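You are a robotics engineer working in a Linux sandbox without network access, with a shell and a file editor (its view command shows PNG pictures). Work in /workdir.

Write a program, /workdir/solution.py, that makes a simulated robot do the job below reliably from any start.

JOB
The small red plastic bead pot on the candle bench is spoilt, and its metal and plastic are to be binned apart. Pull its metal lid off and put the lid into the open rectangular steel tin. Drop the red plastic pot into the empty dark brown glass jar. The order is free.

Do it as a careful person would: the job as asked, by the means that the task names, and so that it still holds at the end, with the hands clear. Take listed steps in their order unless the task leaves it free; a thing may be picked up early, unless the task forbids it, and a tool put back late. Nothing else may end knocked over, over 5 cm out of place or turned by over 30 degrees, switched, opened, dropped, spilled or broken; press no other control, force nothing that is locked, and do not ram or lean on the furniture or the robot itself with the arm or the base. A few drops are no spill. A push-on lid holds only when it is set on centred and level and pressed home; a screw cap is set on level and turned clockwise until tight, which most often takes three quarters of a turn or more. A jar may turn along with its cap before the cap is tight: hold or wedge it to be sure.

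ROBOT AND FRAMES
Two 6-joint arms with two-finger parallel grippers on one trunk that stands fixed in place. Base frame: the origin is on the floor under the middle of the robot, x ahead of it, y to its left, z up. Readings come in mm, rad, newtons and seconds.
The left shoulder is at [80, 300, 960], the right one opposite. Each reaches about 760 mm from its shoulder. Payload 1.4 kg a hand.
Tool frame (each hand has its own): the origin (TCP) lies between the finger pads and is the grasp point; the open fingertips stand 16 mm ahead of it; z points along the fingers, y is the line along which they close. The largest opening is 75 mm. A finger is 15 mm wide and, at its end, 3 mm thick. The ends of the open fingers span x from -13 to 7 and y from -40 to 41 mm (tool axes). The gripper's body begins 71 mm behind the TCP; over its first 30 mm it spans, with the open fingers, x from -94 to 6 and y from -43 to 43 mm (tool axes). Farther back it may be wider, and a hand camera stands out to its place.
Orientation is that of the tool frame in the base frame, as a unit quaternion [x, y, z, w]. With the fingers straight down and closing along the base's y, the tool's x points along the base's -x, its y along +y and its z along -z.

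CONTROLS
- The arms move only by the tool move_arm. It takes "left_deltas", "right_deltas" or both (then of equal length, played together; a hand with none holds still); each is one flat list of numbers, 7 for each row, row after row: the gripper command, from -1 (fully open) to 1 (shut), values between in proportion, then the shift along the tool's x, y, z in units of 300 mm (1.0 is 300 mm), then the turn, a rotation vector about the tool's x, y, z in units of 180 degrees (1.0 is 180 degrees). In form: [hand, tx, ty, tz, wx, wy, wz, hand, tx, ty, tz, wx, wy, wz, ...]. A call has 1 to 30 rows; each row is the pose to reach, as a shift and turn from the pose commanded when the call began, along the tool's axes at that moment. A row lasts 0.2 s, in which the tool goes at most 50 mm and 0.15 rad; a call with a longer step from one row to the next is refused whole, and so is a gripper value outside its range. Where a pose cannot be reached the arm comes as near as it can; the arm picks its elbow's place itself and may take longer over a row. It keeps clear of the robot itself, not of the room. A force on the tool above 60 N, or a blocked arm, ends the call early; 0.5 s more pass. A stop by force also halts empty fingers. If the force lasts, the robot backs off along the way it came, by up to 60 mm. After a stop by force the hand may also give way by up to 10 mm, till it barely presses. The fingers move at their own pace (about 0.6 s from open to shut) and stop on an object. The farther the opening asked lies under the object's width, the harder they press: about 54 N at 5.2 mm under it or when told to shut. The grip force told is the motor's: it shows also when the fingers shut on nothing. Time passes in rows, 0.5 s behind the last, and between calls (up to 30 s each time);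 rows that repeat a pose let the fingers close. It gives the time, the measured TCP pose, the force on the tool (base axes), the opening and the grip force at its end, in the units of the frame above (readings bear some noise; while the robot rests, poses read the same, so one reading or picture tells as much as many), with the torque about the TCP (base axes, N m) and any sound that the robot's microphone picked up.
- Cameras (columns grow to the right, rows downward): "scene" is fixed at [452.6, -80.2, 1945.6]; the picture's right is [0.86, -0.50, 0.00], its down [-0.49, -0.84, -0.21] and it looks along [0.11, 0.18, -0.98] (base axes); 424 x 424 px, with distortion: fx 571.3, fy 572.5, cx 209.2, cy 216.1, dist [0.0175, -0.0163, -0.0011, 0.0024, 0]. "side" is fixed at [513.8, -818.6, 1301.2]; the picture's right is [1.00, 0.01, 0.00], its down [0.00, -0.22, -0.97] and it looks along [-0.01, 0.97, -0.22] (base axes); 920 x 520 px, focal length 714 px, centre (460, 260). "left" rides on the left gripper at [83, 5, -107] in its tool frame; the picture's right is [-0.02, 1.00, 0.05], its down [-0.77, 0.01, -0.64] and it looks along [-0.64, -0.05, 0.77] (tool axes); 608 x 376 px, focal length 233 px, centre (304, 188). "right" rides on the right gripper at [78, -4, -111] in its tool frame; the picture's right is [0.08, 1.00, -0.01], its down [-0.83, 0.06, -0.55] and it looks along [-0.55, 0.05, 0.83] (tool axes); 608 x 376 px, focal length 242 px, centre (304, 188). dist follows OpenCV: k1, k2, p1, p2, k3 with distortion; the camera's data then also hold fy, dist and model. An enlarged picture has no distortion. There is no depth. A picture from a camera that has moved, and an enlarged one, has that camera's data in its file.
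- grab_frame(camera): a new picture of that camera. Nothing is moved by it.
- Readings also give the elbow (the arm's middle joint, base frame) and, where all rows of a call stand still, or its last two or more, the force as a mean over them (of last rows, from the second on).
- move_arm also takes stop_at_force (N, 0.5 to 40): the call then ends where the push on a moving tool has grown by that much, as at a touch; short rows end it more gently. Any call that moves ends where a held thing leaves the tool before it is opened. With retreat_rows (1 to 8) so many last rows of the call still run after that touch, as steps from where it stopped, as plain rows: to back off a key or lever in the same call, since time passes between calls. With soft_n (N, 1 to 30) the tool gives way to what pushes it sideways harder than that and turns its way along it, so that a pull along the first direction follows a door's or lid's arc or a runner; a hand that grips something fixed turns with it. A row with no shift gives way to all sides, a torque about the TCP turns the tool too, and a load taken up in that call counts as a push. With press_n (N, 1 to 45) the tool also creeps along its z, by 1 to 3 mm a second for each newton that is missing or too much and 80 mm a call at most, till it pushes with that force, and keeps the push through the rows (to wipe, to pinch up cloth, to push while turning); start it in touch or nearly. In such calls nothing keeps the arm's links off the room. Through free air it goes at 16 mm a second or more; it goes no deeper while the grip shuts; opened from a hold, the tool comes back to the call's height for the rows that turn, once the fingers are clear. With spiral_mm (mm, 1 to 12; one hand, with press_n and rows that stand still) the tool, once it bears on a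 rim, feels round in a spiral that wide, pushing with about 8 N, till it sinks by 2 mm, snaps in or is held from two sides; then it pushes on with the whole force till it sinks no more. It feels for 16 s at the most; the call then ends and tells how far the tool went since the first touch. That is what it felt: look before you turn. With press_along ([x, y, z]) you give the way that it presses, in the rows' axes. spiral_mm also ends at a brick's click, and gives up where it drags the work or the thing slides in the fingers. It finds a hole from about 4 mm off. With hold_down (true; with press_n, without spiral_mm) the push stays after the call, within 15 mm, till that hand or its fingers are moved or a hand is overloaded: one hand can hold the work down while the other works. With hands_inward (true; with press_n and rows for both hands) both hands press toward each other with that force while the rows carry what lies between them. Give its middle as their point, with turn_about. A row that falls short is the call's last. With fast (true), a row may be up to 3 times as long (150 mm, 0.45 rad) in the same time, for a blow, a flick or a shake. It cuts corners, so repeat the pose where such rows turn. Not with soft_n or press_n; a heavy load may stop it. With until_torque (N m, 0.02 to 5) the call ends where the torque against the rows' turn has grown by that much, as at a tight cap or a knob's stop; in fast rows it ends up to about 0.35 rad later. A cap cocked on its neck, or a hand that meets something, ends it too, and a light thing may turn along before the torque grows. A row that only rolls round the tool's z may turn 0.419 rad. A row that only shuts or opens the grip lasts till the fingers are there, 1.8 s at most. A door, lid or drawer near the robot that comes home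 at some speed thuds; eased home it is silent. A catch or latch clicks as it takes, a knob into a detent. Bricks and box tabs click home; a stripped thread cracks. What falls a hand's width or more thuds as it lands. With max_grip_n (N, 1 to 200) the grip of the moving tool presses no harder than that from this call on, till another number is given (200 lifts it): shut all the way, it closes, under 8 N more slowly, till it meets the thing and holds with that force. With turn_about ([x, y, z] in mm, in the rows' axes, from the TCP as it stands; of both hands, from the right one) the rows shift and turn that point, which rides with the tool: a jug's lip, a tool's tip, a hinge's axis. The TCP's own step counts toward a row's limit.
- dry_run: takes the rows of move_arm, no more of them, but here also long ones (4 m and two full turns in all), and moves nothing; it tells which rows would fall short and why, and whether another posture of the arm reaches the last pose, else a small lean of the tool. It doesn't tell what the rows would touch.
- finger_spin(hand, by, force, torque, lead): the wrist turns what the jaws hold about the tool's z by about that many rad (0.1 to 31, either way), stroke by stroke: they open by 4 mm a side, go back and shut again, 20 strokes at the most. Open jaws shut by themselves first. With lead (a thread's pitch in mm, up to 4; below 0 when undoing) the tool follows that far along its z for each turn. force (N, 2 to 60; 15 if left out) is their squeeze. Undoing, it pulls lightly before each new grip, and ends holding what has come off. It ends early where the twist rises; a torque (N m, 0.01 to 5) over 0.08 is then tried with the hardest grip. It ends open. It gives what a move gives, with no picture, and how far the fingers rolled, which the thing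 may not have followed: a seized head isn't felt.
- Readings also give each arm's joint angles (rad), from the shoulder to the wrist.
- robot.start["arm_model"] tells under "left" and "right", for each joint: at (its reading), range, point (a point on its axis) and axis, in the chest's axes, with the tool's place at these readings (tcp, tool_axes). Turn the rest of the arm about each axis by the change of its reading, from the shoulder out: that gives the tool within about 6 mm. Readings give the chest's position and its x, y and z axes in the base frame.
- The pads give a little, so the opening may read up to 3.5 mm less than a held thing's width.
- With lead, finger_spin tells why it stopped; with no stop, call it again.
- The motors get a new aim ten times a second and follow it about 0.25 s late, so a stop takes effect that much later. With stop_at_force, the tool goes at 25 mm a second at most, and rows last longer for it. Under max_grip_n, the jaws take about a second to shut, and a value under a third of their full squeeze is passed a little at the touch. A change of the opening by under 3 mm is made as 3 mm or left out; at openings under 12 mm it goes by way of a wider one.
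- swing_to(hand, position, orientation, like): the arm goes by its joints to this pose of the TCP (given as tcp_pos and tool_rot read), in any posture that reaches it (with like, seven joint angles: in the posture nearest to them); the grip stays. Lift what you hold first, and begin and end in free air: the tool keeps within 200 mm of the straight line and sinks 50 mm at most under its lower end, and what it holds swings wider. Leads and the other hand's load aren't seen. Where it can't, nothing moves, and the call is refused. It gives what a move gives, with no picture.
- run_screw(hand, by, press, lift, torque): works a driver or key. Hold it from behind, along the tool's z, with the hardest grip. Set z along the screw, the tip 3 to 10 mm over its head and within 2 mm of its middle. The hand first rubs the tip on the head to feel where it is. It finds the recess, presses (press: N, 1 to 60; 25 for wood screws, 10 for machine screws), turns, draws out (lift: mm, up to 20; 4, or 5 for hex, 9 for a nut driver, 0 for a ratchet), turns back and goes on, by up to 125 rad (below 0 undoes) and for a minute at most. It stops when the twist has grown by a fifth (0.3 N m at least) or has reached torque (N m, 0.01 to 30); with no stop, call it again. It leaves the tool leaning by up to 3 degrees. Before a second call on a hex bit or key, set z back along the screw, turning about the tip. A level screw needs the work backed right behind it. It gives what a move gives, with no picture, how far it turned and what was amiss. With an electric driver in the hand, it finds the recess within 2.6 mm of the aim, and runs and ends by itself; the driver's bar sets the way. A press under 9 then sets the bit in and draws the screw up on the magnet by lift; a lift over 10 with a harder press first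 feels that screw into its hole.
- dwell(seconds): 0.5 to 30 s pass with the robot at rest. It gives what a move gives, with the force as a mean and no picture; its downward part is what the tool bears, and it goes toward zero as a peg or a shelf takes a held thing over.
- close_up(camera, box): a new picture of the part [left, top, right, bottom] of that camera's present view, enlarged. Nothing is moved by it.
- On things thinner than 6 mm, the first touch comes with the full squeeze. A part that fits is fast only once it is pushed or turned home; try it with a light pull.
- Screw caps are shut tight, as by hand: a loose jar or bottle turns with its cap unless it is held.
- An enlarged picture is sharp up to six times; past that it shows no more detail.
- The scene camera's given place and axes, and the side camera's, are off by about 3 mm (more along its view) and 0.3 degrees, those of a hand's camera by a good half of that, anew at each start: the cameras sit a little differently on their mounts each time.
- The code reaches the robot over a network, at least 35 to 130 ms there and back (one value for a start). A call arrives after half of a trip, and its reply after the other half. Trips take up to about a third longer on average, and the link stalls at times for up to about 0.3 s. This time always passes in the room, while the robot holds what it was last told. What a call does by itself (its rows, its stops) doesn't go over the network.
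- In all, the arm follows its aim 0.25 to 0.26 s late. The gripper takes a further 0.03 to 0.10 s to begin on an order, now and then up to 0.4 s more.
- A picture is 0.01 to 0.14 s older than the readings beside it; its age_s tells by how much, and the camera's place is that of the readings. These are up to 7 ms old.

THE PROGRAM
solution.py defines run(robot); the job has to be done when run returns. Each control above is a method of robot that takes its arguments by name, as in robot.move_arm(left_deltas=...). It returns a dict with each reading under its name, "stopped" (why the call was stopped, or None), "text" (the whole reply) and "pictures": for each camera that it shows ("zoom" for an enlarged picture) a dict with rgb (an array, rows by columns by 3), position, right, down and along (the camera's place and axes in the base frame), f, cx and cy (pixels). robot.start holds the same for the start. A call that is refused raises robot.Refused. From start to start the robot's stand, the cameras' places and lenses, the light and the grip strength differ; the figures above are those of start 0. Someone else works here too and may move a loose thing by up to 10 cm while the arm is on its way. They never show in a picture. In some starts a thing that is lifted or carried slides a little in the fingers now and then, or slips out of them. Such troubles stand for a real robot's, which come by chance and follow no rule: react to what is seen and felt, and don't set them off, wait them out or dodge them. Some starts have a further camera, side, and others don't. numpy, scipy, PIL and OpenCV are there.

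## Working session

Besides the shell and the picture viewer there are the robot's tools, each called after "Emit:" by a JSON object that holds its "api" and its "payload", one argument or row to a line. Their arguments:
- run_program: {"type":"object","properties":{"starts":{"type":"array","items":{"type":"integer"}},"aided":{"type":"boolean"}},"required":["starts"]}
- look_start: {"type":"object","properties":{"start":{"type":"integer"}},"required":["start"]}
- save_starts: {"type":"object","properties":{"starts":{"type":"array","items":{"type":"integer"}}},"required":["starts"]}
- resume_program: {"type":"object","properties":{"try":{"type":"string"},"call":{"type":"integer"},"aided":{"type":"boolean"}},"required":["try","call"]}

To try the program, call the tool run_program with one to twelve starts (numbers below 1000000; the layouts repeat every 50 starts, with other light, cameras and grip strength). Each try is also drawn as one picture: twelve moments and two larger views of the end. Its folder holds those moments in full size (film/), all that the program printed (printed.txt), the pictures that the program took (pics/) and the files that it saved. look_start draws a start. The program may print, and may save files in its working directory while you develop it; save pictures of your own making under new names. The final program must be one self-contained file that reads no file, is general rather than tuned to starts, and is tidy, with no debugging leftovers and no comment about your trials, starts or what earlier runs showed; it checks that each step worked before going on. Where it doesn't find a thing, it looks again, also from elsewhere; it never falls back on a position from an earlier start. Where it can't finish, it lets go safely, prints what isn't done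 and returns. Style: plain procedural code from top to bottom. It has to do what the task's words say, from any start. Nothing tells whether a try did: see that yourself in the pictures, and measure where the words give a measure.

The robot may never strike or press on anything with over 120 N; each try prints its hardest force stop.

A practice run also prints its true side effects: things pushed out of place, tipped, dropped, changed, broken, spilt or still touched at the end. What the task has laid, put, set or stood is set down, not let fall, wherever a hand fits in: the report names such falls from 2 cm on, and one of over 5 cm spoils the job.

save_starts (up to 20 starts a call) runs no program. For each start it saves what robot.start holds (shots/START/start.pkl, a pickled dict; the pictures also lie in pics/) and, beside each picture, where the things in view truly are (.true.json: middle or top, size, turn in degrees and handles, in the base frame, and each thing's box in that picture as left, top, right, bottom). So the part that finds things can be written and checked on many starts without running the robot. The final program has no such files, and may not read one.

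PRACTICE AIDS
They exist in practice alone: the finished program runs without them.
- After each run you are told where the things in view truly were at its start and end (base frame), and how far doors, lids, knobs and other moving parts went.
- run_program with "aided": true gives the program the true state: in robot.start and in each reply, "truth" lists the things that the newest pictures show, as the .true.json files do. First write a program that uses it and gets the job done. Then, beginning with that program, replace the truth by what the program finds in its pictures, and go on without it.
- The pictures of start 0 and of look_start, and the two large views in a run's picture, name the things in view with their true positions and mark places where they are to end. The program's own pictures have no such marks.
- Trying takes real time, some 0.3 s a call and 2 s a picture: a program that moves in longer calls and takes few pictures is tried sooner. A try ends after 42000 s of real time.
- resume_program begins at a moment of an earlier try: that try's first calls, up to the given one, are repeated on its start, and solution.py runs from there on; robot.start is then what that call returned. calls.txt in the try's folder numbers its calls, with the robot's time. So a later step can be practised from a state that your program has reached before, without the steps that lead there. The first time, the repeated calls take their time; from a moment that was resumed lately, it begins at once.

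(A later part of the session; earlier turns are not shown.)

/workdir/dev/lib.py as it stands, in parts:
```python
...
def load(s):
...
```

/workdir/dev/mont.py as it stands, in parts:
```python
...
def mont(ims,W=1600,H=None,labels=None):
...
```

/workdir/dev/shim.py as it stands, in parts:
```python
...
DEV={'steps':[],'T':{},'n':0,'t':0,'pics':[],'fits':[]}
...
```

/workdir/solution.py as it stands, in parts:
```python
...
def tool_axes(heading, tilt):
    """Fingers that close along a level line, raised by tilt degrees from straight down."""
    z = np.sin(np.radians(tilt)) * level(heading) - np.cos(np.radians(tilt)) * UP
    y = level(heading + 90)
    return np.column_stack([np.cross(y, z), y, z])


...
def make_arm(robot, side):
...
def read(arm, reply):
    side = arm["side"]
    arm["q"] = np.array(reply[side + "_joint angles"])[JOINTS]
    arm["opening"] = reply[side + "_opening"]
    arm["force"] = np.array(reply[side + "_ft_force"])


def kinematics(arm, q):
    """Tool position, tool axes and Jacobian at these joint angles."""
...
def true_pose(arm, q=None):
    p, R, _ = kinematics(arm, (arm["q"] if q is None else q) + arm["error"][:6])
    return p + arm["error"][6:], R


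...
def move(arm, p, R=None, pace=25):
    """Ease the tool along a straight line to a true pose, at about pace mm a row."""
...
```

Emit:
{"api": "run_program", "payload": {
  "starts": [5,23,12],
  "aided": true
}}

```text
start 5: the program ran to its end; ended at 117 s after 130 calls; force stops 0; side effects: mould was pushed out of place; bead jar is still touched; picture: runs/010_start5/film.png
truly, at the start (base frame, mm): pot of beads middle [554.0, -178.0, 918.0], turned -10.0 degrees; empty candle jar middle [741.0, -8.0, 937.0], turned -9.0 degrees; bead pot lid middle [554.0, -178.0, 944.0], turned -10.0 degrees; grimy ring middle [564.0, -481.0, 901.0], turned 47.0 degrees; wax mould middle [692.0, -280.0, 923.0], turned -9.0 degrees; wax block middle [631.0, 52.0, 921.0], turned -85.0 degrees; wicks drawer middle [686.0, 403.0, 683.0], slid to 0.0 (shut 0.0, open 400.0); wax blocks drawer middle [672.0, -134.0, 683.0], slid to 0.0 (shut 0.0, open 400.0); wax melter tap middle [759.0, 368.0, 1082.0], turned to 0.0 degrees (shut 0.0, open 90.0)
truly, at the end (base frame, mm): pot of beads middle [481.0, 323.0, 1033.0], turned 28.0 degrees; empty candle jar middle [741.0, -8.0, 937.0], turned -9.0 degrees; wax mould middle [618.0, -279.0, 923.0], turned -6.0 degrees; grimy ring middle [564.0, -481.0, 901.0], turned 47.0 degrees; wax melter tap middle [759.0, 368.0, 1082.0], turned to 0.0 degrees (shut 0.0, open 90.0); bead pot lid middle [729.0, -297.0, 903.0], turned -50.0 degrees; wax block middle [631.0, 52.0, 921.0], turned -85.0 degrees; ultrasonic cleaner start key middle [791.0, -545.0, 930.0], slid to -0.0 (shut 0.0, open 2.0); wicks drawer middle [686.0, 403.0, 683.0], slid to 0.0 (shut 0.0, open 400.0); wax melter middle [850.0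, 394.0, 1033.0], turned -92.0 degrees
truly, parts that move: wicks drawer slides from 0 (shut) to 400 (open) mm: 0 at the start, 0 to 0 on the way, 0 at the end; wax blocks drawer slides from 0 (shut) to 400 (open) mm: 0 at the start, 0 to 0 on the way, 0 at the end; wax melter tap turns from 0 (shut) to 90 (open) degrees: 0 at the start, 0 to 0 on the way, 0 at the end; ultrasonic cleaner start key slides from 0 (shut) to 2 (open) mm: -0 at the start, -0 to -0 on the way, -0 at the end; wax melter temperature dial turns from 0 (shut) to 180 (open) degrees: 0 at the start, 0 to 0 on the way, 0 at the end; wax melter lid turns from 0 (shut) to 100 (open) degrees: -0 at the start, -0 to -0 on the way, -0 at the end; scent oils drawer slides from 0 (shut) to 400 (open) mm: 0 at the start, 0 to 0 on the way, 0 at the end
drop_pot! drop_pot! drop_pot! put_lid! put_lid!

start 23: the program ran to its end; ended at 113 s after 162 calls; force stops 0; side effects: none; picture: runs/010_start23/film.png
truly, at the start (base frame, mm): pot of beads middle [573.0, -74.0, 929.0], turned 1.0 degrees; empty candle jar middle [730.0, 101.0, 948.0], turned -5.0 degrees; wax block middle [581.0, 260.0, 930.0], turned -129.0 degrees; bead pot lid middle [573.0, -74.0, 954.0], turned 1.0 degrees; grimy ring middle [713.0, -334.0, 912.0], turned 62.0 degrees; wax mould middle [727.0, -183.0, 934.0], turned 0.0 degrees; wicks drawer middle [661.0, 502.0, 694.0], slid to 0.0 (shut 0.0, open 400.0); wax melter temperature dial middle [788.0, 443.0, 999.0], turned to 0.0 degrees (shut 0.0, open 180.0); wax melter tap middle [737.0, 472.0, 1093.0], turned to 0.0 degrees (shut 0.0, open 90.0); wax blocks drawer middle [686.0, -34.0, 694.0], slid to 0.0 (shut 0.0, open 400.0)
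truly, at the end (base frame, mm): pot of beads middle [575.0, -75.0, 929.0], turned 1.0 degrees; empty candle jar middle [730.0, 101.0, 948.0], turned -5.0 degrees; bead pot lid middle [575.0, -75.0, 954.0], turned 1.0 degrees; wax block middle [581.0, 260.0, 930.0], turned -129.0 degrees; wax mould middle [727.0, -183.0, 934.0], turned 0.0 degrees; grimy ring middle [713.0, -334.0, 912.0], turned 62.0 degrees; wax melter tap middle [737.0, 472.0, 1093.0], turned to 0.0 degrees (shut 0.0, open 90.0); wax blocks drawer middle [686.0, -34.0, 694.0], slid to 0.0 (shut 0.0, open 400.0); wax melter temperature dial middle [788.0, 443.0, 999.0], turned to 0.0 degrees (shut 0.0, open 180.0); wicks drawer middle [661.0, 502.0, 694.0], slid to 0.0 (shut 0.0, open 400.0); ultrasonic cleaner start key middle [836.0, -436.0, 941.0], slid to -0.0 (shut 0.0, open 2.0)
truly, parts that move: wicks drawer slides from 0 (shut) to 400 (open) mm: 0 at the start, 0 to 0 on the way, 0 at the end; wax melter temperature dial turns from 0 (shut) to 180 (open) degrees: 0 at the start, 0 to 0 on the way, 0 at the end; wax melter tap turns from 0 (shut) to 90 (open) degrees: 0 at the start, 0 to 0 on the way, 0 at the end; wax blocks drawer slides from 0 (shut) to 400 (open) mm: 0 at the start, 0 to 0 on the way, 0 at the end; ultrasonic cleaner start key slides from 0 (shut) to 2 (open) mm: -0 at the start, -0 to -0 on the way, -0 at the end
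grip_lid! grip_pot! grip_lid! grip_lid! grip_lid! Not done: the lid is not off.

start 12: the program ran to its end; ended at 103 s after 132 calls; force stops 0; side effects: bead jar is still touched; bead jar/cap is still touched; picture: runs/010_start12/film.png
truly, at the start (base frame, mm): pot of beads middle [503.0, -225.0, 910.0], turned -8.0 degrees; empty candle jar middle [703.0, -53.0, 929.0], turned -19.0 degrees; bead pot lid middle [503.0, -225.0, 936.0], turned -8.0 degrees; wax block middle [545.0, 47.0, 912.0], turned -56.0 degrees; wax mould middle [640.0, -328.0, 915.0], turned -23.0 degrees; grimy ring middle [611.0, -478.0, 893.0], turned -8.0 degrees; wicks drawer middle [677.0, 348.0, 675.0], slid to 0.0 (shut 0.0, open 400.0); wax melter tap middle [747.0, 309.0, 1074.0], turned to 0.0 degrees (shut 0.0, open 90.0); wax blocks drawer middle [628.0, -186.0, 675.0], slid to 0.0 (shut 0.0, open 400.0); wax melter temperature dial middle [794.0, 273.0, 980.0], turned to 0.0 degrees (shut 0.0, open 180.0)
truly, at the end (base frame, mm): pot of beads middle [512.0, -230.0, 911.0], turned -9.0 degrees; empty candle jar middle [703.0, -53.0, 929.0], turned -19.0 degrees; bead pot lid middle [511.0, -221.0, 955.0], turned -8.0 degrees; wax mould middle [640.0, -328.0, 915.0], turned -23.0 degrees; wax blocks drawer middle [628.0, -186.0, 675.0], slid to 0.0 (shut 0.0, open 400.0); grimy ring middle [611.0, -478.0, 893.0], turned -8.0 degrees; wax block middle [545.0, 47.0, 912.0], turned -56.0 degrees; ultrasonic cleaner start key middle [721.0, -604.0, 922.0], slid to -0.0 (shut 0.0, open 2.0)
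truly, parts that move: wicks drawer slides from 0 (shut) to 400 (open) mm: 0 at the start, 0 to 0 on the way, 0 at the end; wax melter tap turns from 0 (shut) to 90 (open) degrees: 0 at the start, 0 to 0 on the way, 0 at the end; wax blocks drawer slides from 0 (shut) to 400 (open) mm: 0 at the start, 0 to 0 on the way, 0 at the end; wax melter temperature dial turns from 0 (shut) to 180 (open) degrees: 0 at the start, 0 to 0 on the way, 0 at the end; ultrasonic cleaner start key slides from 0 (shut) to 2 (open) mm: -0 at the start, -0 to -0 on the way, -0 at the end
grip_pot! grip_pot! Traceback (most recent call last):
```

```bash
cd /workdir && cat > dev/log.sh <<'E'
# usage: log.sh run from to
sed -e 's/ F \[[^]]*\]//; s/-> True at/~/; s/-> None//; s/\.0 / /g; s/\. / /g; s/\.\]/]/g; s/\[ /[/g; s/ \]/]/g; s/ right/ R/; s/ left/ L/; s/\/r-*0//g' /workdir/runs/$1/out.txt | grep -v ' learn ' | sed -E 's/([0-9]{2,})\.[0-9] /\1 /g; s/([0-9]{2,})\.[0-9]\]/\1]/g' | awk -v a=${2:-0} -v b=${3:-9999} '{if($1 ~ /^[0-9]+$/) n=$1; if(n>=a && n<=b) print}'
E
sh dev/log.sh 010_start5 | cut -c1-170; tail -12 runs/010_start12/out.txt | cut -c1-200
```

```text
2 t0 see_ring  [747 -6 960] 32.00 20  0.55 100 -> [738 -2.7 985] (np.float32(0.95), (0.74))
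5 t0 see_ring  [552 -171 958] 22.20 20  0.65 100 -> [557 -174 947] (np.float32(0.88), (0.86))
6 t0 find_bench  -> {} heading -1.50 edge 501.50 jar [738 -2.7 985] height 903.22 pot [557 -174 923]
6 t0 find_mount L  [-0.4 -2.5 -0.4]
7 t3 move L [387 299 990] ~ [-0.5 0.1 -1.3] h-1/t0 open 74.9
7 t3 find_mount R  [-0.4 1.2 2.2]
8 t4 move R [387 -302 988] ~ [0.4 -0.6 -0.8] h-0/t0 open 74.9
10 t4 see_ring  [555 -174 953] 22.20 20  0.65 0.01 -> [556 -173 953] (np.float32(0.78), (0.78))
11 t8 move R [441 -253 1003] h35/t40 25 ~ [-0.2 -0.3 1.4] h35/t40 open 74.9
12 t8 see_ring  [556 -173 953] 22.20 4  0.55 -> [556 -173 953] (np.float32(0.71), (0.77))
14 t8 see_pot R [556 -173 923] 55 -> [556 -181 925 -4 -0.4] (0.69, 0.89)
14 t8 face_pot R {} -> [556 -173 923] 
15 t9 move R [443 -246 1013] h35/t38 15 ~ [-0.6 1 -2.1] h35/t38/r1 open 74.9
16 t12 move R [514 -260 1083] h-1/t28 25 ~ [0.1 0.5 0.8] h-1/t29 open 74.9
18 t12 see_tin R [685 -254 953] 260 -> [702 -273 944 -1 2.3 -9.9] (0.87, 0.76, 0.86)
18 t12 find_tin R {} -> [702 -273 944 -1 2.3 -9.9] 
20 t12 see_ring  [552 -174 953] 22.20 20  0.65 0.01 -> [555 -172 953] (np.float32(0.78), (0.76))
21 t15 move R [440 -253 1003] h35/t40 25 ~ [1.4 -2.1 2.8] h34/t39 open 74.9
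22 t15 see_ring  [555 -172 953] 22.20 4  0.55 -> [552 -170 953] (np.float32(0.73), (0.55))
24 t15 see_pot R [555 -172 923] 55 -> [556 -173 921 0.4 0.1] (0.70, 0.88)
24 t15 face_pot R {} -> [555 -172 923] 
25 t18 move R [538 -197 1002] h56/t35 25 ~ [0.7 0.2 -0.3] h56/t35 open 74.9
27 t18 see_pot R [555 -172 923] 14 -> [552 -168 923 0.5 0.5] (0.57, 0.89)
28 t19 move R [552 -176 979] h56/t35 15 ~ [-1.3 1.9 0.9] h57/t35 open 74.9
30 t19 see_pot R [555 -172 923] 14 -> [554 -173 923 -0.5 -0.9] (0.59, 0.89)
31 t21 move R [552 -176 957] h56/t35 10 ~ [0.9 -1.1 3.7] h56/t35 open 74.9
32 t22 move R [552 -176 957] h56/t35 10 ~ [-0.1 0.8 -3.9] h56/t35 open 74.9
33 t22 move R [552 -176 957] h56/t35 10 ~ [0.5 -1.5 -0.9] h56/t35 open 74.9
35 t22 see_pot R [555 -172 923] 14 -> [556 -175 923 -0.9 -1.2] (0.58, 0.92)
37 t25 grip R 0  at [552 -176 955] h56/t35 open 44 pot [22 -2 30] lid [7.5 -1.9 8.9]
37 t25 grip_lid R [555 -172 923] 56.50 35 -> True 
38 t29 move L [441 -111 999] h-28/t70 25 ~ [-1.7 -0.9 1] h-29/t70 open 74.9
40 t29 see_pot L [555 -172 923] 55 -> [551 -185 942 -5.2 4.7] (0.83, 0.92)
41 t31 move L [472 -128 969] h-28/t87 12 ~ [-0.6 -0.5 3.3] h-28/t87 open 64.0
42 t32 move L [472 -128 969] h-28/t87 12 ~ [-0.6 -0.3 -0.8] h-29/t87 open 64.0
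44 t32 see_pot L [555 -172 923] 20 -> [561 -175 923 11 -3.9] (0.89, 0.57)
45 t34 move L [490 -137 926] h-28/t87 10 ~ [-1.2 -1.3 0.7] h-28/t87 open 64.0
46 t35 move L [525 -156 919] h-28/t87 10 ~ [0 0.7 1.2] h-29/t87 open 64.0
47 t37 move L [547 -168 914] h-28/t87 8 ~ [-3.7 -3.4 2.5] h-29/t87 open 64.0
48 t38 move L [547 -168 914] h-28/t87 8 ~ [-1.6 -3.3 1.6] h-29/t87 open 64.0
49 t38 move L [547 -168 914] h-28/t87 8 ~ [-0.8 -2.1 2] h-29/t87 open 64.0
50 t39 move L [547 -168 914] h-28/t87 8 ~ [-0.1 0.7 -1.8] h-29/t87 open 64.0
52 t41 grip L 0  at [546 -168 912] h-29/t87 open 42 pot [-8.5 -7.4 24] lid [-34 -7.9 22]
52 t41 grip_pot L [555 -172 923] -28.50 -> True 
   !! 54 heard: pop
55 t44 pull L R -> True 
56 t45 move R [561 -178 1003] h57/t37 15 ~ [-0.7 0 -1.9] h57/t37 open 44.6
57 t47 move R [562 -346 1003] h25/t35 25 ~ [1 -0.5 2.5] h25/t35 open 44.6
58 t49 move L [549 -163 935] ~ [2.3 6.3 -20] h-27/t84/r1 open 42.9
59 t51 move L [549 -163 1020] h-28/t67 15 ~ [2.6 5 6.6] h-28/t68 open 42.9
61 t51 see_ring  [738 -3 980] 32.00 20  0.55 0.01 -> [741 -3.5 980] (np.float32(0.91), (0.78))
62 t54 move L [622 49 1025] h-24/t62 25 ~ [3.2 -0.2 -3.2] h-24/t62 open 42.9
64 t54 see_jar L [741 -3.5 980] 30 -> [744 2.8 977 -6 -0.3] (0.99, 0.92)
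65 t54 see_ring  [741 -3.5 980] 32.00 3  0.50 -> [741 -3.5 980] (np.float32(0.77), (0.74))
66 t56 move L [733 -0 1071] h-24/t90 20 ~ [-3.5 1.9 3.2] h-24/t90 open 42.9
67 t57 move L [733 -0 1071] h-24/t90 20 ~ [1 -0.6 -8.1] h-24/t89 open 42.9
68 t58 move L [733 -0 1071] h-24/t90 20 ~ [1.2 0.1 -5.2] h-24/t90 open 42.9
69 t59 move L [733 -0 1071] h-24/t90 20 ~ [0.9 -0.3 -7.2] h-24/t89 open 42.9
70 t59 move L [733 -0 1071] h-24/t90 20 ~ [0 1 0.7] h-24/t90 open 42.9
71 t59 see_ring  [740 -2.1 1101] 21.00 18  0.40 -> [751 -10 1101] (np.float32(0.59), (0.59))
72 t59 see_ring  [741 -3.5 980] 32.00 3  0.30 -> [739 -5.2 980] (np.float32(0.22), (0.42))
73 t60 move L [722 8.7 1071] h-24/t90 20 ~ [1.2 -1 10] h-24/t91 open 42.9
74 t61 move L [722 8.7 1071] h-24/t90 20 ~ [0.3 1.9 -6] h-24/t89 open 42.9
75 t62 move L [722 8.7 1071] h-24/t90 20 ~ [-1.3 -1.6 -7] h-24/t89 open 42.9
76 t63 move L [722 8.7 1071] h-24/t90 20 ~ [0.5 1 7.7] h-24/t91 open 42.9
77 t64 move L [722 8.7 1071] h-24/t90 20 ~ [0 0.7 2.2] h-24/t90 open 42.9
78 t64 see_ring  [729 6.4 1102] 21.00 18  0.40 -> [743 -1.9 1102] (np.float32(0.57), (0.59))
79 t64 see_ring  [741 -3.5 980] 32.00 3  0.30  (np.float32(0.12), (0.41))
79 t64 drop_pot L {} -> False 
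81 t64 see_ring  [609 -396 980] 32.00 20  0.55 0.01  (np.float32(0.33), (0.52))
82 t64 see_ring  [570 75 980] 32.00 20  0.55 0.01  (np.float32(0.29), (0.44))
83 t64 see_ring  [732 21 980] 32.00 20  0.55 0.01  (np.float32(0.36), (0.33))
83 t64 drop_pot L {} -> False 
85 t64 see_ring  [609 -396 980] 32.00 20  0.55 0.01  (np.float32(0.34), (0.5))
86 t64 see_ring  [729 18 980] 32.00 20  0.55 0.01  (np.float32(0.34), (0.34))
87 t64 see_ring  [570 75 980] 32.00 20  0.55 0.01  (np.float32(0.27), (0.46))
87 t64 drop_pot L {} -> False 
88 t69 move L [460 331 1023] h-0/t35 25 ~ [3.2 0.5 8] h-0/t36 open 42.9
88 t69 tin_pose R [702 -273 944 -1 2.3 -9.9] -> ([699 -273 916], -9.85, 41) 
89 t72 move R [630 -261 1019] h-10/t41 25 ~ [0.1 1.5 -0.9] h-10/t41 open 44.6
91 t72 see_tin R [702 -273 944] 40 -> [698 -272 944 0.8 3.2 -8.6] (0.82, 0.84, 0.88)
91 t72 tin_pose R [698 -272 944 0.8 3.2 -8.6] -> ([695 -271 916], -8.62, 41) 
92 t74 move R [695 -271 979] h-9/t47 25 ~ [1 -0.9 1.7] h-9/t48 open 44.6
94 t74 see_tin R [698 -272 944] 15 -> [692 -278 944 2.7 2.8 80] (0.64, 0.60, 0.66)
94 t74 tin_pose R [692 -278 944 2.7 2.8 80] -> ([696 -279 916], -9.25, 41) 
95 t75 move R [696 -279 969] h-9/t45 12 ~ [-1.8 0.6 0.4] h-9/t45 open 44.6
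96 t78 move R [696 -279 916] h-9/t41 6 ~ [3.4 -0.5 13] h-9/t43 open 44.6
97 t79 move R [699 -279 1013] h-9/t51 15 ~ [-5.9 1.7 -30] h-9/t47 open 44.6
97 t79 put_lid R {} -> False 
97 t79 tin_pose R [692 -278 944 2.7 2.8 80] -> ([696 -279 916], -9.25, 41) 
98 t81 move R [626 -268 1019] h-9/t41 25 ~ [1.4 -1.1 -1.8] h-9/t41 open 44.6
100 t81 see_tin R [692 -278 944] 40 -> [689 -318 942 -0.9 1.5 -28] (0.34, 0.55, 0.69)
100 t81 tin_pose R [689 -318 942 -0.9 1.5 -28] -> ([686 -316 914], -28.32, 41) 
   !! 101 heard: thud
101 t83 move R [686 -316 977] h-28/t47 25 ~ [1.7 0 9.3] h-28/t48/r1 open 44.6
103 t83 see_tin R [689 -318 942] 15 -> [701 -316 943 -0.5 0.2 -80] (0.28, 0.54, 0.64)
103 t83 tin_pose R [701 -316 943 -0.5 0.2 -80] -> ([706 -316 915], 9.99, 43) 
104 t86 move R [706 -316 968] h10/t47 12 ~ [-4.3 -1.4 -10] h9/t45 open 44.6
105 t86 move R [706 -316 968] h10/t47 12 ~ [-4.7 0.8 -26] h10/t44/r1 open 44.6
106 t88 move R [706 -316 968] h10/t47 12 ~ [-8 0.2 -15] h10/t44/r1 open 44.6
107 t89 move R [706 -316 968] h10/t47 12 ~ [-6 1.2 -14] h10/t45 open 44.6
108 t90 move R [706 -316 968] h10/t47 12 ~ [-3.4 1.3 -10] h10/t46 open 44.6
109 t92 move R [706 -316 915] h10/t43 6 ~ [5.9 -1.2 13] h10/t46 open 44.6
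110 t94 move R [712 -317 1013] h10/t54 15 ~ [-5 -2.4 -21] h10/t50 open 44.6
110 t94 put_lid R {} -> False 
110 t94 tin_pose R [701 -316 943 -0.5 0.2 -80] -> ([706 -316 915], 9.99, 43) 
111 t95 move R [637 -328 1018] h10/t43 25 ~ [2.2 0.2 0.7] h10/t44 open 44.6
113 t95 see_tin R [701 -316 943] 40 -> [695 -292 942 -1.1 -2 -40] (0.35, 0.55, 0.71)
113 t95 tin_pose R [695 -292 942 -1.1 -2 -40] -> ([695 -292 919], -40.72, 49) 
114 t99 move R [695 -292 977] h-41/t55 25 ~ [-2 0.5 -2] h-40/t55 open 44.6
116 t99 see_tin R [695 -292 942] 15 -> [712 -290 942 -2.7 -0.2 -74] (0.45, 0.61, 0.65)
116 t99 tin_pose R [712 -290 942 -2.7 -0.2 -74] -> ([719 -288 915], 15.97, 47) 
117 t103 move R [719 -288 967] h16/t51 12 ~ [-5.5 -0.9 -14] h15/t48/r1 open 44.6
118 t104 move R [719 -288 967] h16/t51 12 ~ [-0.9 1 -7.5] h16/t51 open 44.6
119 t105 move R [719 -288 967] h16/t51 12 ~ [-4.6 -0.5 -18] h16/t49/r1 open 44.6
120 t106 move R [719 -288 967] h16/t51 12 ~ [-5.5 0.5 -12] h16/t49/r1 open 44.6
121 t107 move R [719 -288 967] h16/t51 12 ~ [-0 -1.8 -2] h16/t51 open 44.6
122 t109 move R [719 -288 915] h16/t47 6 ~ [3.9 -0.8 6.9] h16/t48 open 44.6
   pot-jar [-261  331   96] lid-tin [109 -18  -9]
125 t112 grip R 53  at [724 -290 923] h16/t49 open 52 pot [-34 656 -123] lid [13 -7.7 15]
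126 t113 move R [724 -290 1013] h16/t57 15 ~ [-2.7 0.2 -11] h16/t55 open 52.8
126 t113 put_lid R {} -> True 
127 t114 move R [721 -290 1013] h16/t57 15 ~ [-0.7 -0.5 -8.6] h16/t56 open 52.8
128 t117 move R [443 -328 1023] h-0/t35 25 ~ [3.4 -0.1 7.5] h0/t36 open 52.8
    play([(left, [left["q"] + left["lag"]] * 2)])
    ~~~~^^^^^^^^^^^^^^^^^^^^^^^^^^^^^^^^^^^^^^^^^
  File "solution.py", line 135, in play
    reply = parts[0][0]["robot"].move_arm(**deltas, **options)
  File "solution.py", line 837, in g
    r=f(**k);DEV['n']+=1;_upd(r);DEV['last']=r
           ~~~~~~~~~~~~^^
Refused: row 1 steps farther than a row can; nothing moved
```

```bash
cd /workdir && cat > dev/pv.py <<'E'
# usage: pv.py H run n n ...  (fit overlay if there is one, else raw picture of call n); 'run' may be repeated
import sys,glob,pickle,cv2,os
sys.path.insert(0,'/workdir/dev');from mont import mont
H=int(sys.argv[1]);ims=[];lab=[]
for a in sys.argv[2:]:
    if '_' in a:
        d='/workdir/runs/'+a;P=pickle.load(open(d+'/pics.pkl','rb'));F=[f for f in sorted(glob.glob(d+'/pics/*.png')) if not os.path.basename(f).startswith('000')];M={p[0]:(f,p[1]) for p,f in zip(P,F)};tag=a.split('start')[1];continue
    ns=[n for n in M if M[n][1]=='side'] if a=='side' else [sorted(M)[int(a)]] if a[0]=='-' else [int(a.rstrip('r'))]
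    for n in ns:
        g=glob.glob(d+'/fit_%03d_*'%n);im=cv2.imread(g[0] if g and a[-1]!='r' else M[n][0])
        ims.append(im[::-1,::-1] if M[n][1] in('left','right') else im);lab.append('%s:%d'%(tag,n))
cv2.imwrite('/workdir/v.png',mont(ims,H=H,labels=lab))
E
python dev/pv.py 300 010_start5 36 44 51 71 78 93 94 99 010_start23 side
```

```text
Traceback (most recent call last):
  File "/workdir/dev/pv.py", line 10, in <module>
    g=glob.glob(d+'/fit_%03d_*'%n);im=cv2.imread(g[0] if g and a[-1]!='r' else M[n][0])
                                                                               ~^^^
KeyError: 36
```

View /workdir/v.png

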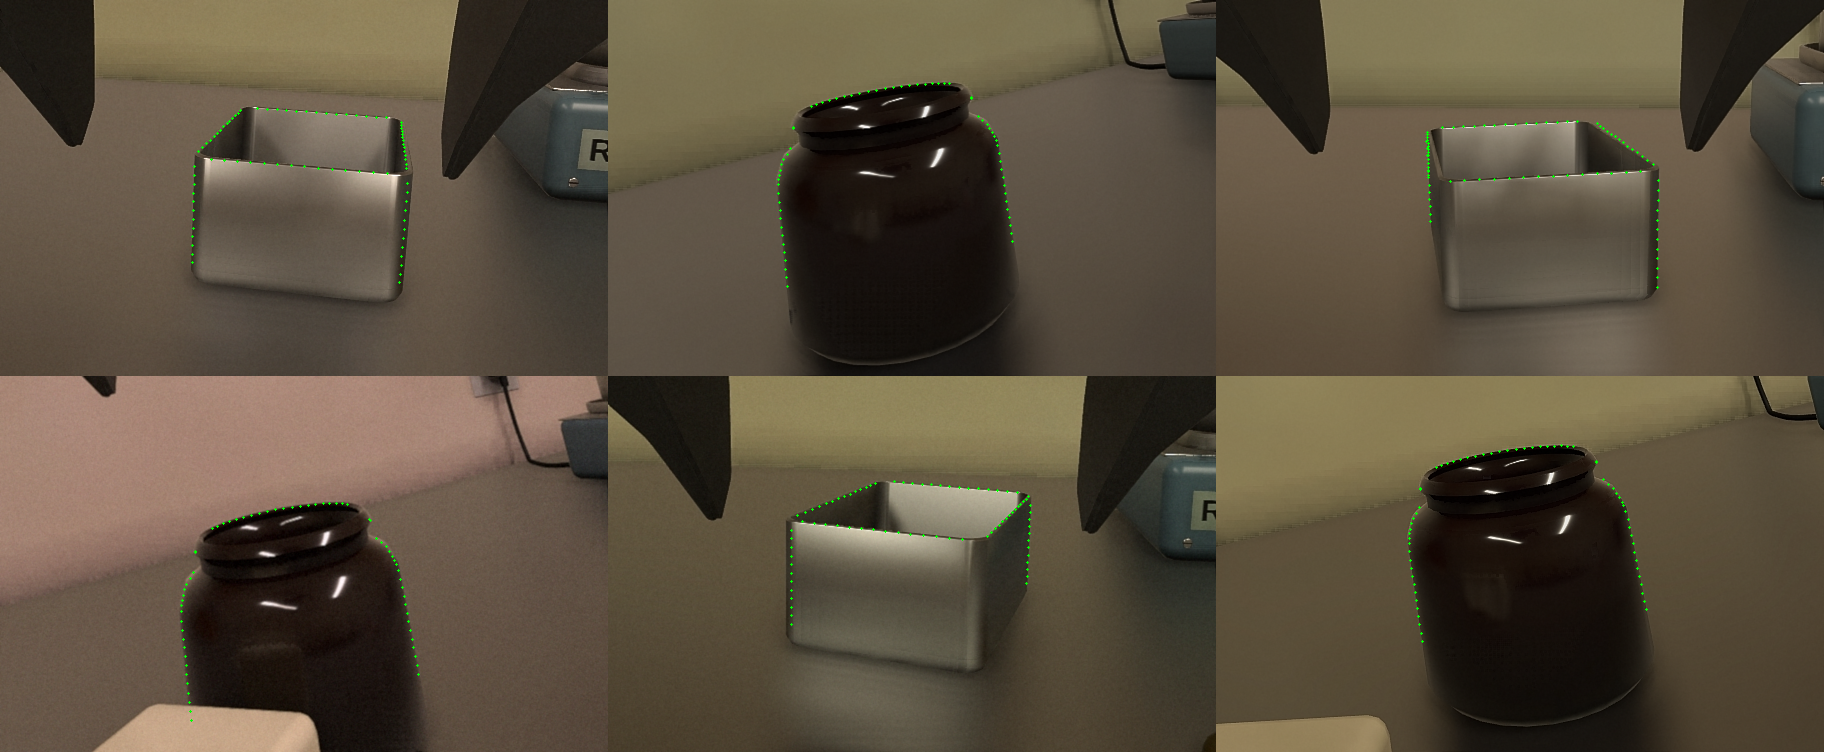

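```bash
cd /workdir && python dev/pv.py 270 010_start5 side 44 71 78 93 94 99 010_start12 side; sh dev/log.sh 010_start23 22 100| grep -E 'see_pot|grip|!!' | cut -c1-130; sh dev/log.sh 010_start12 22 | grep -E 'see_pot L|grip|!!' | cut -c1-130
```

```text
26 t15 see_pot R [582 -72 922] 55 -> [580 -70 924 -0.4 -1.4] (0.84, 0.92)
31 t21 grip_lid R [582 -72 922] 60.50 35 -> False 
34 t22 grip R 75.00  at [561 -99 988] h61/t33/r1 open 75 pot [9.2 1.1 64] lid [-4.6 1.7 44]
50 t31 see_pot R [582 -72 922] 55 -> [581 -71 922 -1 -0.5] (0.82, 0.90)
55 t35 see_pot R [582 -72 922] 14 -> [576 -61 927 1.3 1] (0.78, 0.93)
62 t40 see_pot R [582 -72 922] 14 -> [586 -79 923 -0.9 -2.3] (0.72, 0.88)
66 t42 see_pot R [582 -72 922] 14 -> [586 -75 919 1.3 -0.2] (0.69, 0.92)
70 t46 grip R 0  at [579 -77 946] h60/t34 open 44 pot [9.9 4.8 14] lid [-4 5 -6.5]
70 t46 grip_lid R [582 -72 922] 60.50 35 -> True 
73 t50 see_pot L [582 -72 922] 55 -> [571 -85 950 -6.1 5.5] (0.79, 0.83)
76 t52 see_pot L [582 -72 922] 20  (0.78, 0.54)
76 t52 grip_pot L [582 -72 922] -24.50 -> False 
79 t53 grip L 64  at [495 -31 970] h-24/t87 open 63 pot [36 -7 92] lid [11 -6.8 90]
86 t62 grip R 75.00  at [579 -77 946] h60/t34 open 74 pot [10 5 14] lid [-3.5 5.2 -6.1]
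41 t25 grip R 0  at [499 -226 954] h53/t35 open 44 pot [23 -1.5 38] lid [8.1 -1.4 17]
41 t25 grip_lid R [501 -223 921] 52.50 35 -> True 
44 t29 see_pot L [501 -223 921] 55 -> [508 -217 913 -6.1 -0.8] (0.78, 0.93)
47 t31 see_pot L [501 -223 921] 20 -> [525 -247 920 -4.6 -1.6] (0.85, 0.76)
47 t31 grip_pot L [501 -223 921] -32.50 -> False 
50 t33 grip L 64  at [422 -172 967] h-32/t87 open 63 pot [52 -1.9 98] lid [26 -1.8 97]
57 t42 grip R 75.00  at [499 -226 954] h53/t35 open 75 pot [23 -1.5 38] lid [8.1 -1.4 17]
79 t55 grip R 0  at [496 -226 953] h53/t35/r1 open 44 pot [20 -0.3 38] lid [6 -0.1 17]
79 t55 grip_lid R [500 -222 921] 52.50 35 -> True 
82 t60 see_pot L [500 -222 921] 55 -> [502 -225 918 2.7 -0.7] (0.87, 0.92)
86 t63 see_pot L [500 -222 921] 20  (0.85, 0.53)
86 t63 grip_pot L [500 -222 921] -32.50 -> False 
89 t64 grip L 64  at [422 -171 966] h-32/t87 open 63 pot [51 -1.4 94] lid [25 -1.4 93]
96 t74 grip R 75.00  at [495 -226 953] h53/t35/r1 open 74 pot [20 -0.8 38] lid [5.6 -0.5 17]
114 t84 grip R 0  at [495 -224 954] h52/t35 open 44 pot [22 -1.7 38] lid [7.2 -1.6 17]
114 t84 grip_lid R [497 -220 921] 52.50 35 -> True 
117 t88 see_pot L [497 -220 921] 55 -> [502 -221 921 1.2 -1.3] (0.88, 0.92)
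120 t91 see_pot L [497 -220 921] 20 -> [510 -234 923 3 -2.2] (0.94, 0.74)
127 t99 grip L 0  at [489 -217 912] h-33/t87 open 42 pot [-0.5 -0.4 26] lid [-25 -0.2 23]
127 t99 grip_pot L [497 -220 921] -32.50 -> True 
   !! 131 heard: pop
    if grip_pot(left, middle, heading) and pull(left, R):
```

View /workdir/v.png

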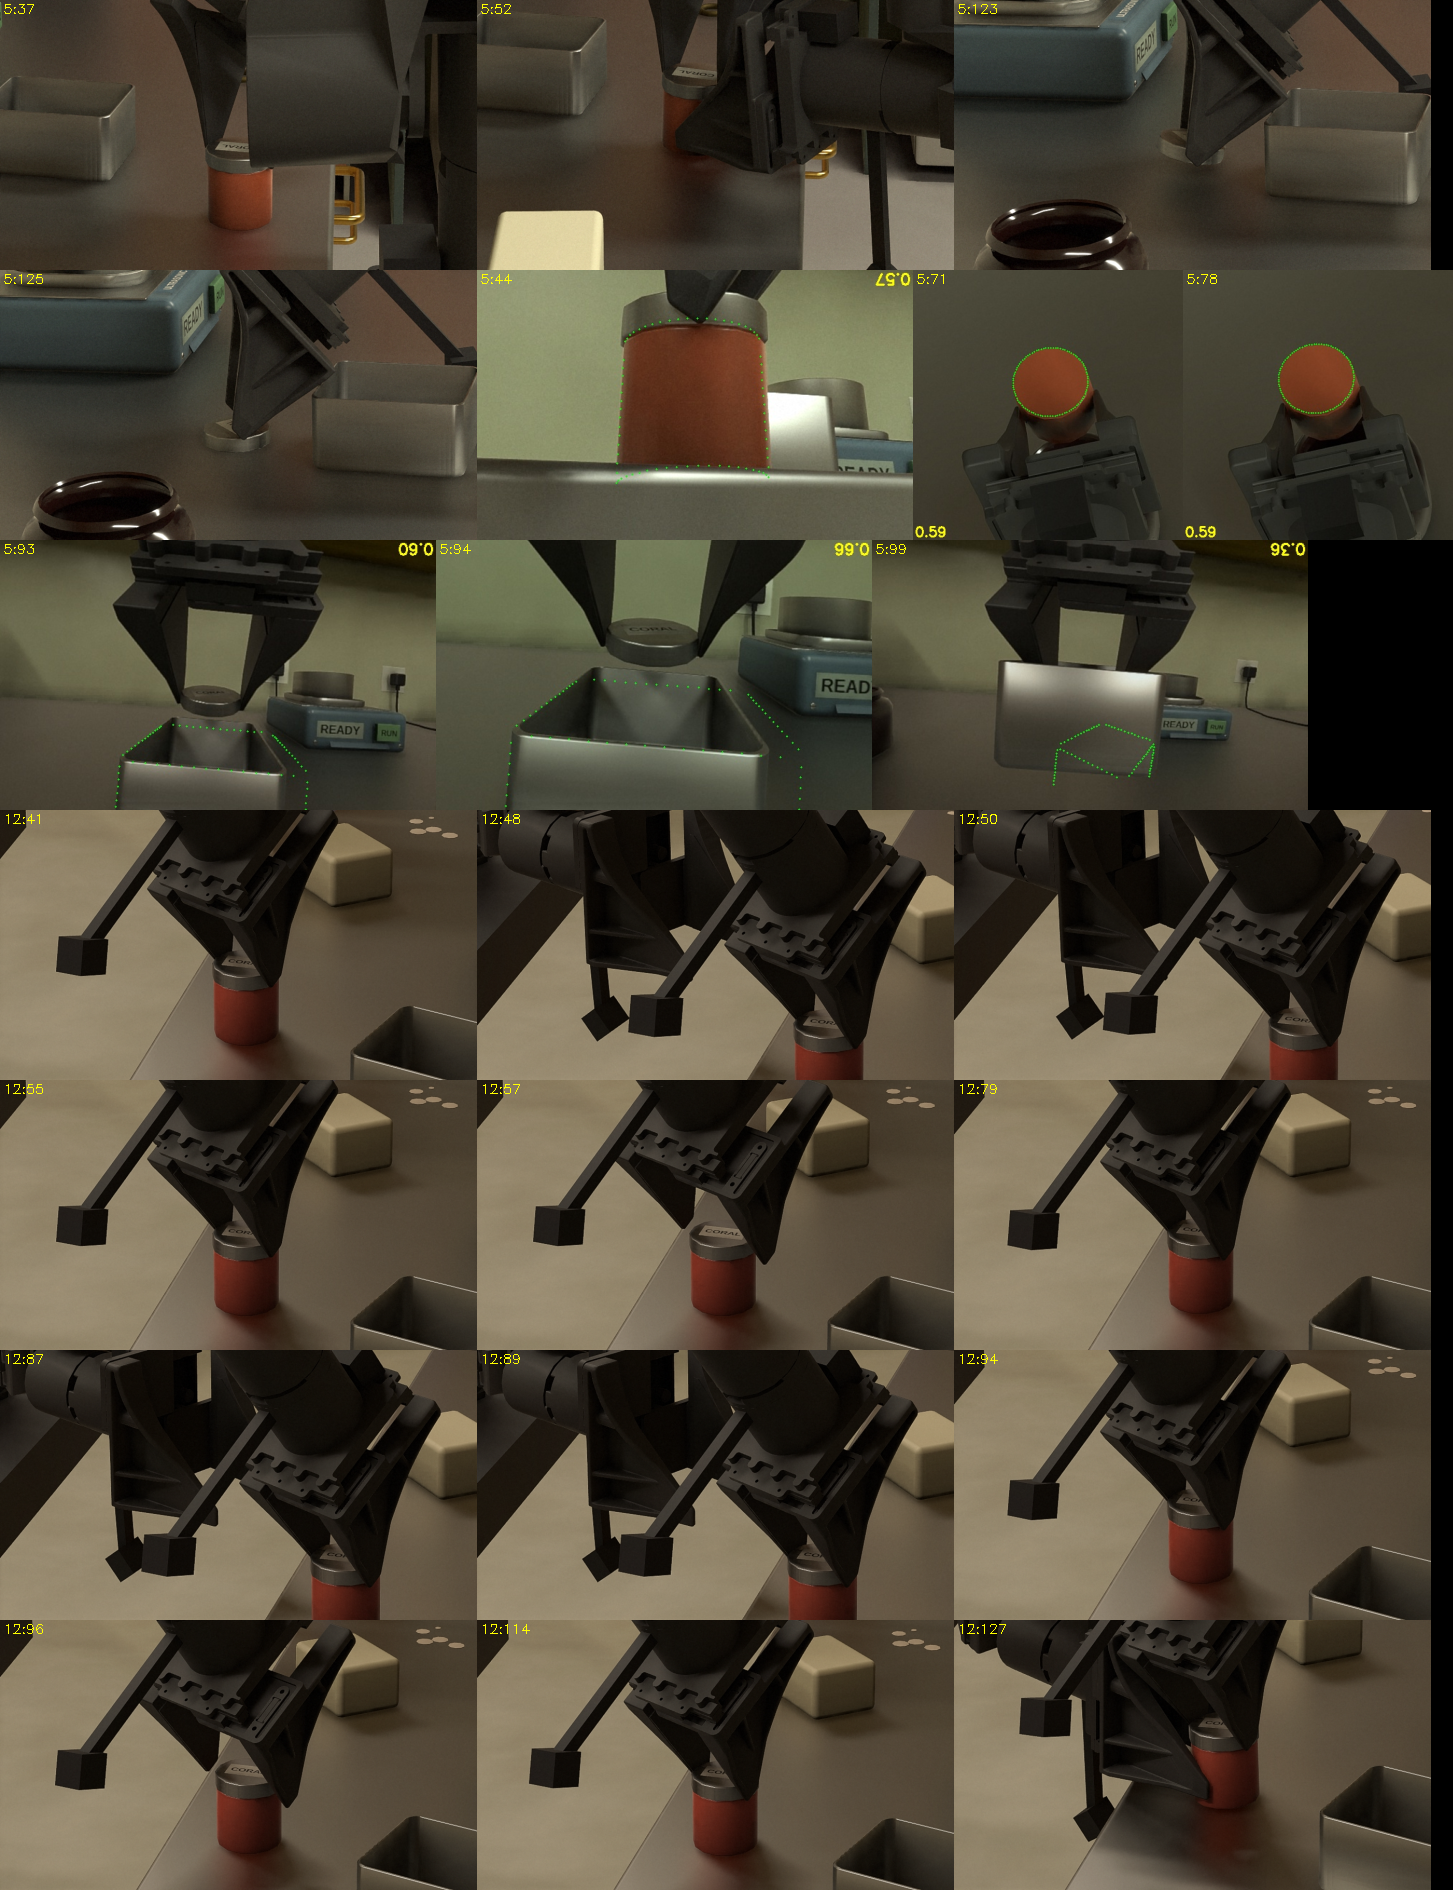

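```bash
cd /workdir && sh dev/log.sh 010_start23 26 66| grep -E 'move' | cut -c1-100; grep -h -c 'joints allow' runs/010_start*/calls.txt; head -c 600 runs/010_start5/calls.txt
```

```text
27 t18 move R [567 -98 1001] h60/t35 25 ~ [-2.7 6.5 -2.5] h61/t35 open 75.1
28 t18 move R [567 -98 1001] h60/t35 25 ~ [-3.3 -8.9 -15] h60/t33/r2 open 75.1
29 t19 move R [567 -98 1001] h60/t35 25 ~ [-6.7 -5.4 -24] h60/t32/r3 open 75.1
30 t20 move R [567 -98 1001] h60/t35 25 ~ [-9.8 -0.6 -16] h61/t33/r2 open 75.1
31 t21 move R [567 -98 1001] h60/t35 25 ~ [-5.1 -1.4 -10] h61/t34/r1 open 75.1
35 t23 move R [561 -99 1002] h61/t36 15 ~ [-3.8 -2 -13] h61/t33/r2 open 75.1
43 t24 move R [557 -101 1012] h61/t35 15 ~ [0.8 -0.5 -0.2] h60/t36 open 75.1
44 t28 move R [481 -331 1022] h-0/t35 25 ~ [5.5 1.4 7.2] h0/t36 open 75.1
47 t31 move R [467 -152 1002] h35/t40 25 ~ [-2.6 -0.6 -2.2] h35/t39/r1 open 75.1
51 t33 move R [567 -98 1001] h60/t35 25 ~ [1 6.4 6.7] h61/t36/r-2 open 75.1
52 t34 move R [567 -98 1001] h60/t35 25 ~ [-6.5 -6.5 -20] h60/t32/r3 open 75.1
53 t35 move R [567 -98 1001] h60/t35 25 ~ [1.9 -2.8 -0.7] h60/t35 open 75.1
56 t37 move R [579 -76 978] h60/t35 15 ~ [-5 1.7 -0.8] h61/t35 open 75.1
57 t37 move R [579 -76 978] h60/t35 15 ~ [-1.1 0.1 3.7] h60/t36/r-1 open 75.1
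58 t38 move R [579 -76 978] h60/t35 15 ~ [-0.8 -3.6 -13] h60/t35 open 75.1
59 t39 move R [579 -76 978] h60/t35 15 ~ [-4.7 0.6 -3.1] h60/t35 open 75.1
60 t40 move R [579 -76 978] h60/t35 15 ~ [-4.1 -0.8 -3.9] h60/t35 open 75.1
63 t41 move R [579 -76 956] h60/t35 10 ~ [0.4 -1.7 -6.4] h60/t35 open 75.1
64 t42 move R [579 -76 956] h60/t35 10 ~ [-0.6 0.3 -1.8] h61/t35 open 75.1
0
0
0
1 0.1 s grab_frame
2 0.2 s close_up
3 0.4 s grab_frame
4 0.6 s grab_frame
5 0.7 s close_up
6 0.8 s grab_frame
7 2.6 s move_arm
8 4.2 s move_arm
9 4.3 s grab_frame
10 4.4 s close_up
11 7.7 s move_arm
12 7.7 s close_up
13 7.8 s grab_frame
14 8.3 s close_up
15 9.2 s move_arm
16 11.5 s move_arm
17 11.6 s grab_frame
18 12.3 s close_up
19 12.5 s grab_frame
20 12.8 s close_up
21 15.2 s move_arm
22 15.3 s close_up
23 15.4 s grab_frame
24 16.0 s close_up
25 17.8 s move_arm
26 17.9 s grab_frame
27 18.0 s close_up
28 19.2 s move_arm
29 19.3 s grab_frame
30 19.4 s close_up
31 20.6 s move_arm
32 21.5 s mov
```

```bash
cd /workdir && cat > dev/e7.py <<'E'
def run(robot):
    global play
    np.set_printoptions(precision=1,suppress=True,linewidth=170)
    L,Rr=make_arm(robot,'left'),make_arm(robot,'right');LOG=[]
    print(robot.start['arm_model']['right']['range'])
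    p0=play
    def play(parts,**o):
        a,aims=parts[0];q0=a['q'];r=p0(parts,**o);rep=DEV['last'];sd=a['side']
        LOG.append((sd,q0,aims,a['q'],rep[sd+'_tcp_pos'],rep[sd+'_tool_rot'],rep['text']))
        print('     q',np.round(a['q'],2).tolist(),'dq',np.round(1000*(a['q']-q0)).astype(int),'aim-q',np.round(1000*(aims[-1]-a['q'])).astype(int),'fk',kinematics(a,a['q'])[0]-rep[sd+'_tcp_pos'],[l for l in rep['text'].split('\n') if 'joints allow' in l])
        return r
    for a in(L,Rr):
        move(a,true_pose(a)[0]+[-10,0,105])
    def sync(a):
        p,R,_=kinematics(a,a['aim']);rep=robot.swing_to(hand=a['side'],position=p.tolist(),orientation=Rotation.from_matrix(R).as_quat().tolist(),like=DEV['r'][a['side']+'_joint angles'])
        q0=a['q'];read(a,rep);print('sync',rep['t'],1000*(a['q']-q0),1000*(a['aim']-a['q']),[l for l in rep['text'].split('\n') if not l.startswith(('t:','left_','right_','chest','truth'))])
    move(Rr,np.array([467,-152,1012.]),tool_axes(35,40));sync(Rr)
    for k in range(3): move(Rr,np.array([567,-98,1011.]),tool_axes(60,35))
    for k in range(3): move(Rr,np.array([567,-98,995.]),tool_axes(60,40))
    for k in range(3): move(Rr,np.array([700,-279,1013.]),tool_axes(-9,51))
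    for k in range(3): move(Rr,np.array([690,-279,1003.]),tool_axes(-9,51))
    move(Rr,np.array([500,-300,1012.]),tool_axes(0,40));sync(Rr)
    move(L,np.array([500,200,1060.]),tool_axes(-24,62));sync(L)
    move(L,np.array([622,49,1060.]),tool_axes(-24,62))
    for k in range(3): move(L,np.array([733,0,1110.]),tool_axes(-24,90))
    for k in range(3): move(L,np.array([715,10,1110.]),tool_axes(-24,90))
    _pk.dump(LOG,open('log.pkl','wb'))
E
cat src/[a-d]*.py dev/e7.py dev/shim.py > solution.py
```

```text
(no output)
```

Emit:
{"api": "run_program", "payload": {
  "starts": [23],
  "aided": true
}}

```text
start 23: the program ran to its end; ended at 36 s after 27 calls; force stops 0; side effects: none; picture: runs/011_start23/film.png
truly, at the start (base frame, mm): pot of beads middle [573.0, -74.0, 929.0], turned 1.0 degrees; empty candle jar middle [730.0, 101.0, 948.0], turned -5.0 degrees; wax block middle [581.0, 260.0, 930.0], turned -129.0 degrees; bead pot lid middle [573.0, -74.0, 954.0], turned 1.0 degrees; grimy ring middle [713.0, -334.0, 912.0], turned 62.0 degrees; wax mould middle [727.0, -183.0, 934.0], turned 0.0 degrees; wicks drawer middle [661.0, 502.0, 694.0], slid to 0.0 (shut 0.0, open 400.0); wax melter temperature dial middle [788.0, 443.0, 999.0], turned to 0.0 degrees (shut 0.0, open 180.0); wax melter tap middle [737.0, 472.0, 1093.0], turned to 0.0 degrees (shut 0.0, open 90.0); wax blocks drawer middle [686.0, -34.0, 694.0], slid to 0.0 (shut 0.0, open 400.0)
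truly, at the end (base frame, mm): pot of beads middle [573.0, -74.0, 929.0], turned 1.0 degrees; empty candle jar middle [730.0, 101.0, 948.0], turned -5.0 degrees; bead pot lid middle [573.0, -74.0, 954.0], turned 1.0 degrees; grimy ring middle [713.0, -334.0, 912.0], turned 62.0 degrees; wax mould middle [727.0, -183.0, 934.0], turned 0.0 degrees; wax block middle [581.0, 260.0, 930.0], turned -129.0 degrees; ultrasonic cleaner start key middle [836.0, -436.0, 941.0], slid to -0.0 (shut 0.0, open 2.0); wax blocks drawer middle [686.0, -34.0, 694.0], slid to 0.0 (shut 0.0, open 400.0); ultrasonic cleaner middle [914.0, -392.0, 945.0], turned -87.0 degrees; cleaning pot middle [927.0, -392.0, 998.0], turned 3.0 degrees
truly, parts that move: wicks drawer slides from 0 (shut) to 400 (open) mm: 0 at the start, 0 to 0 on the way, 0 at the end; wax melter temperature dial turns from 0 (shut) to 180 (open) degrees: 0 at the start, 0 to 0 on the way, 0 at the end; wax melter tap turns from 0 (shut) to 90 (open) degrees: 0 at the start, 0 to 0 on the way, 0 at the end; wax blocks drawer slides from 0 (shut) to 400 (open) mm: 0 at the start, 0 to 0 on the way, 0 at the end; ultrasonic cleaner start key slides from 0 (shut) to 2 (open) mm: -0 at the start, -0 to -0 on the way, -0 at the end; scent oils drawer slides from 0 (shut) to 400 (open) mm: 0 at the start, 0 to 0 on the way, 0 at the end
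```

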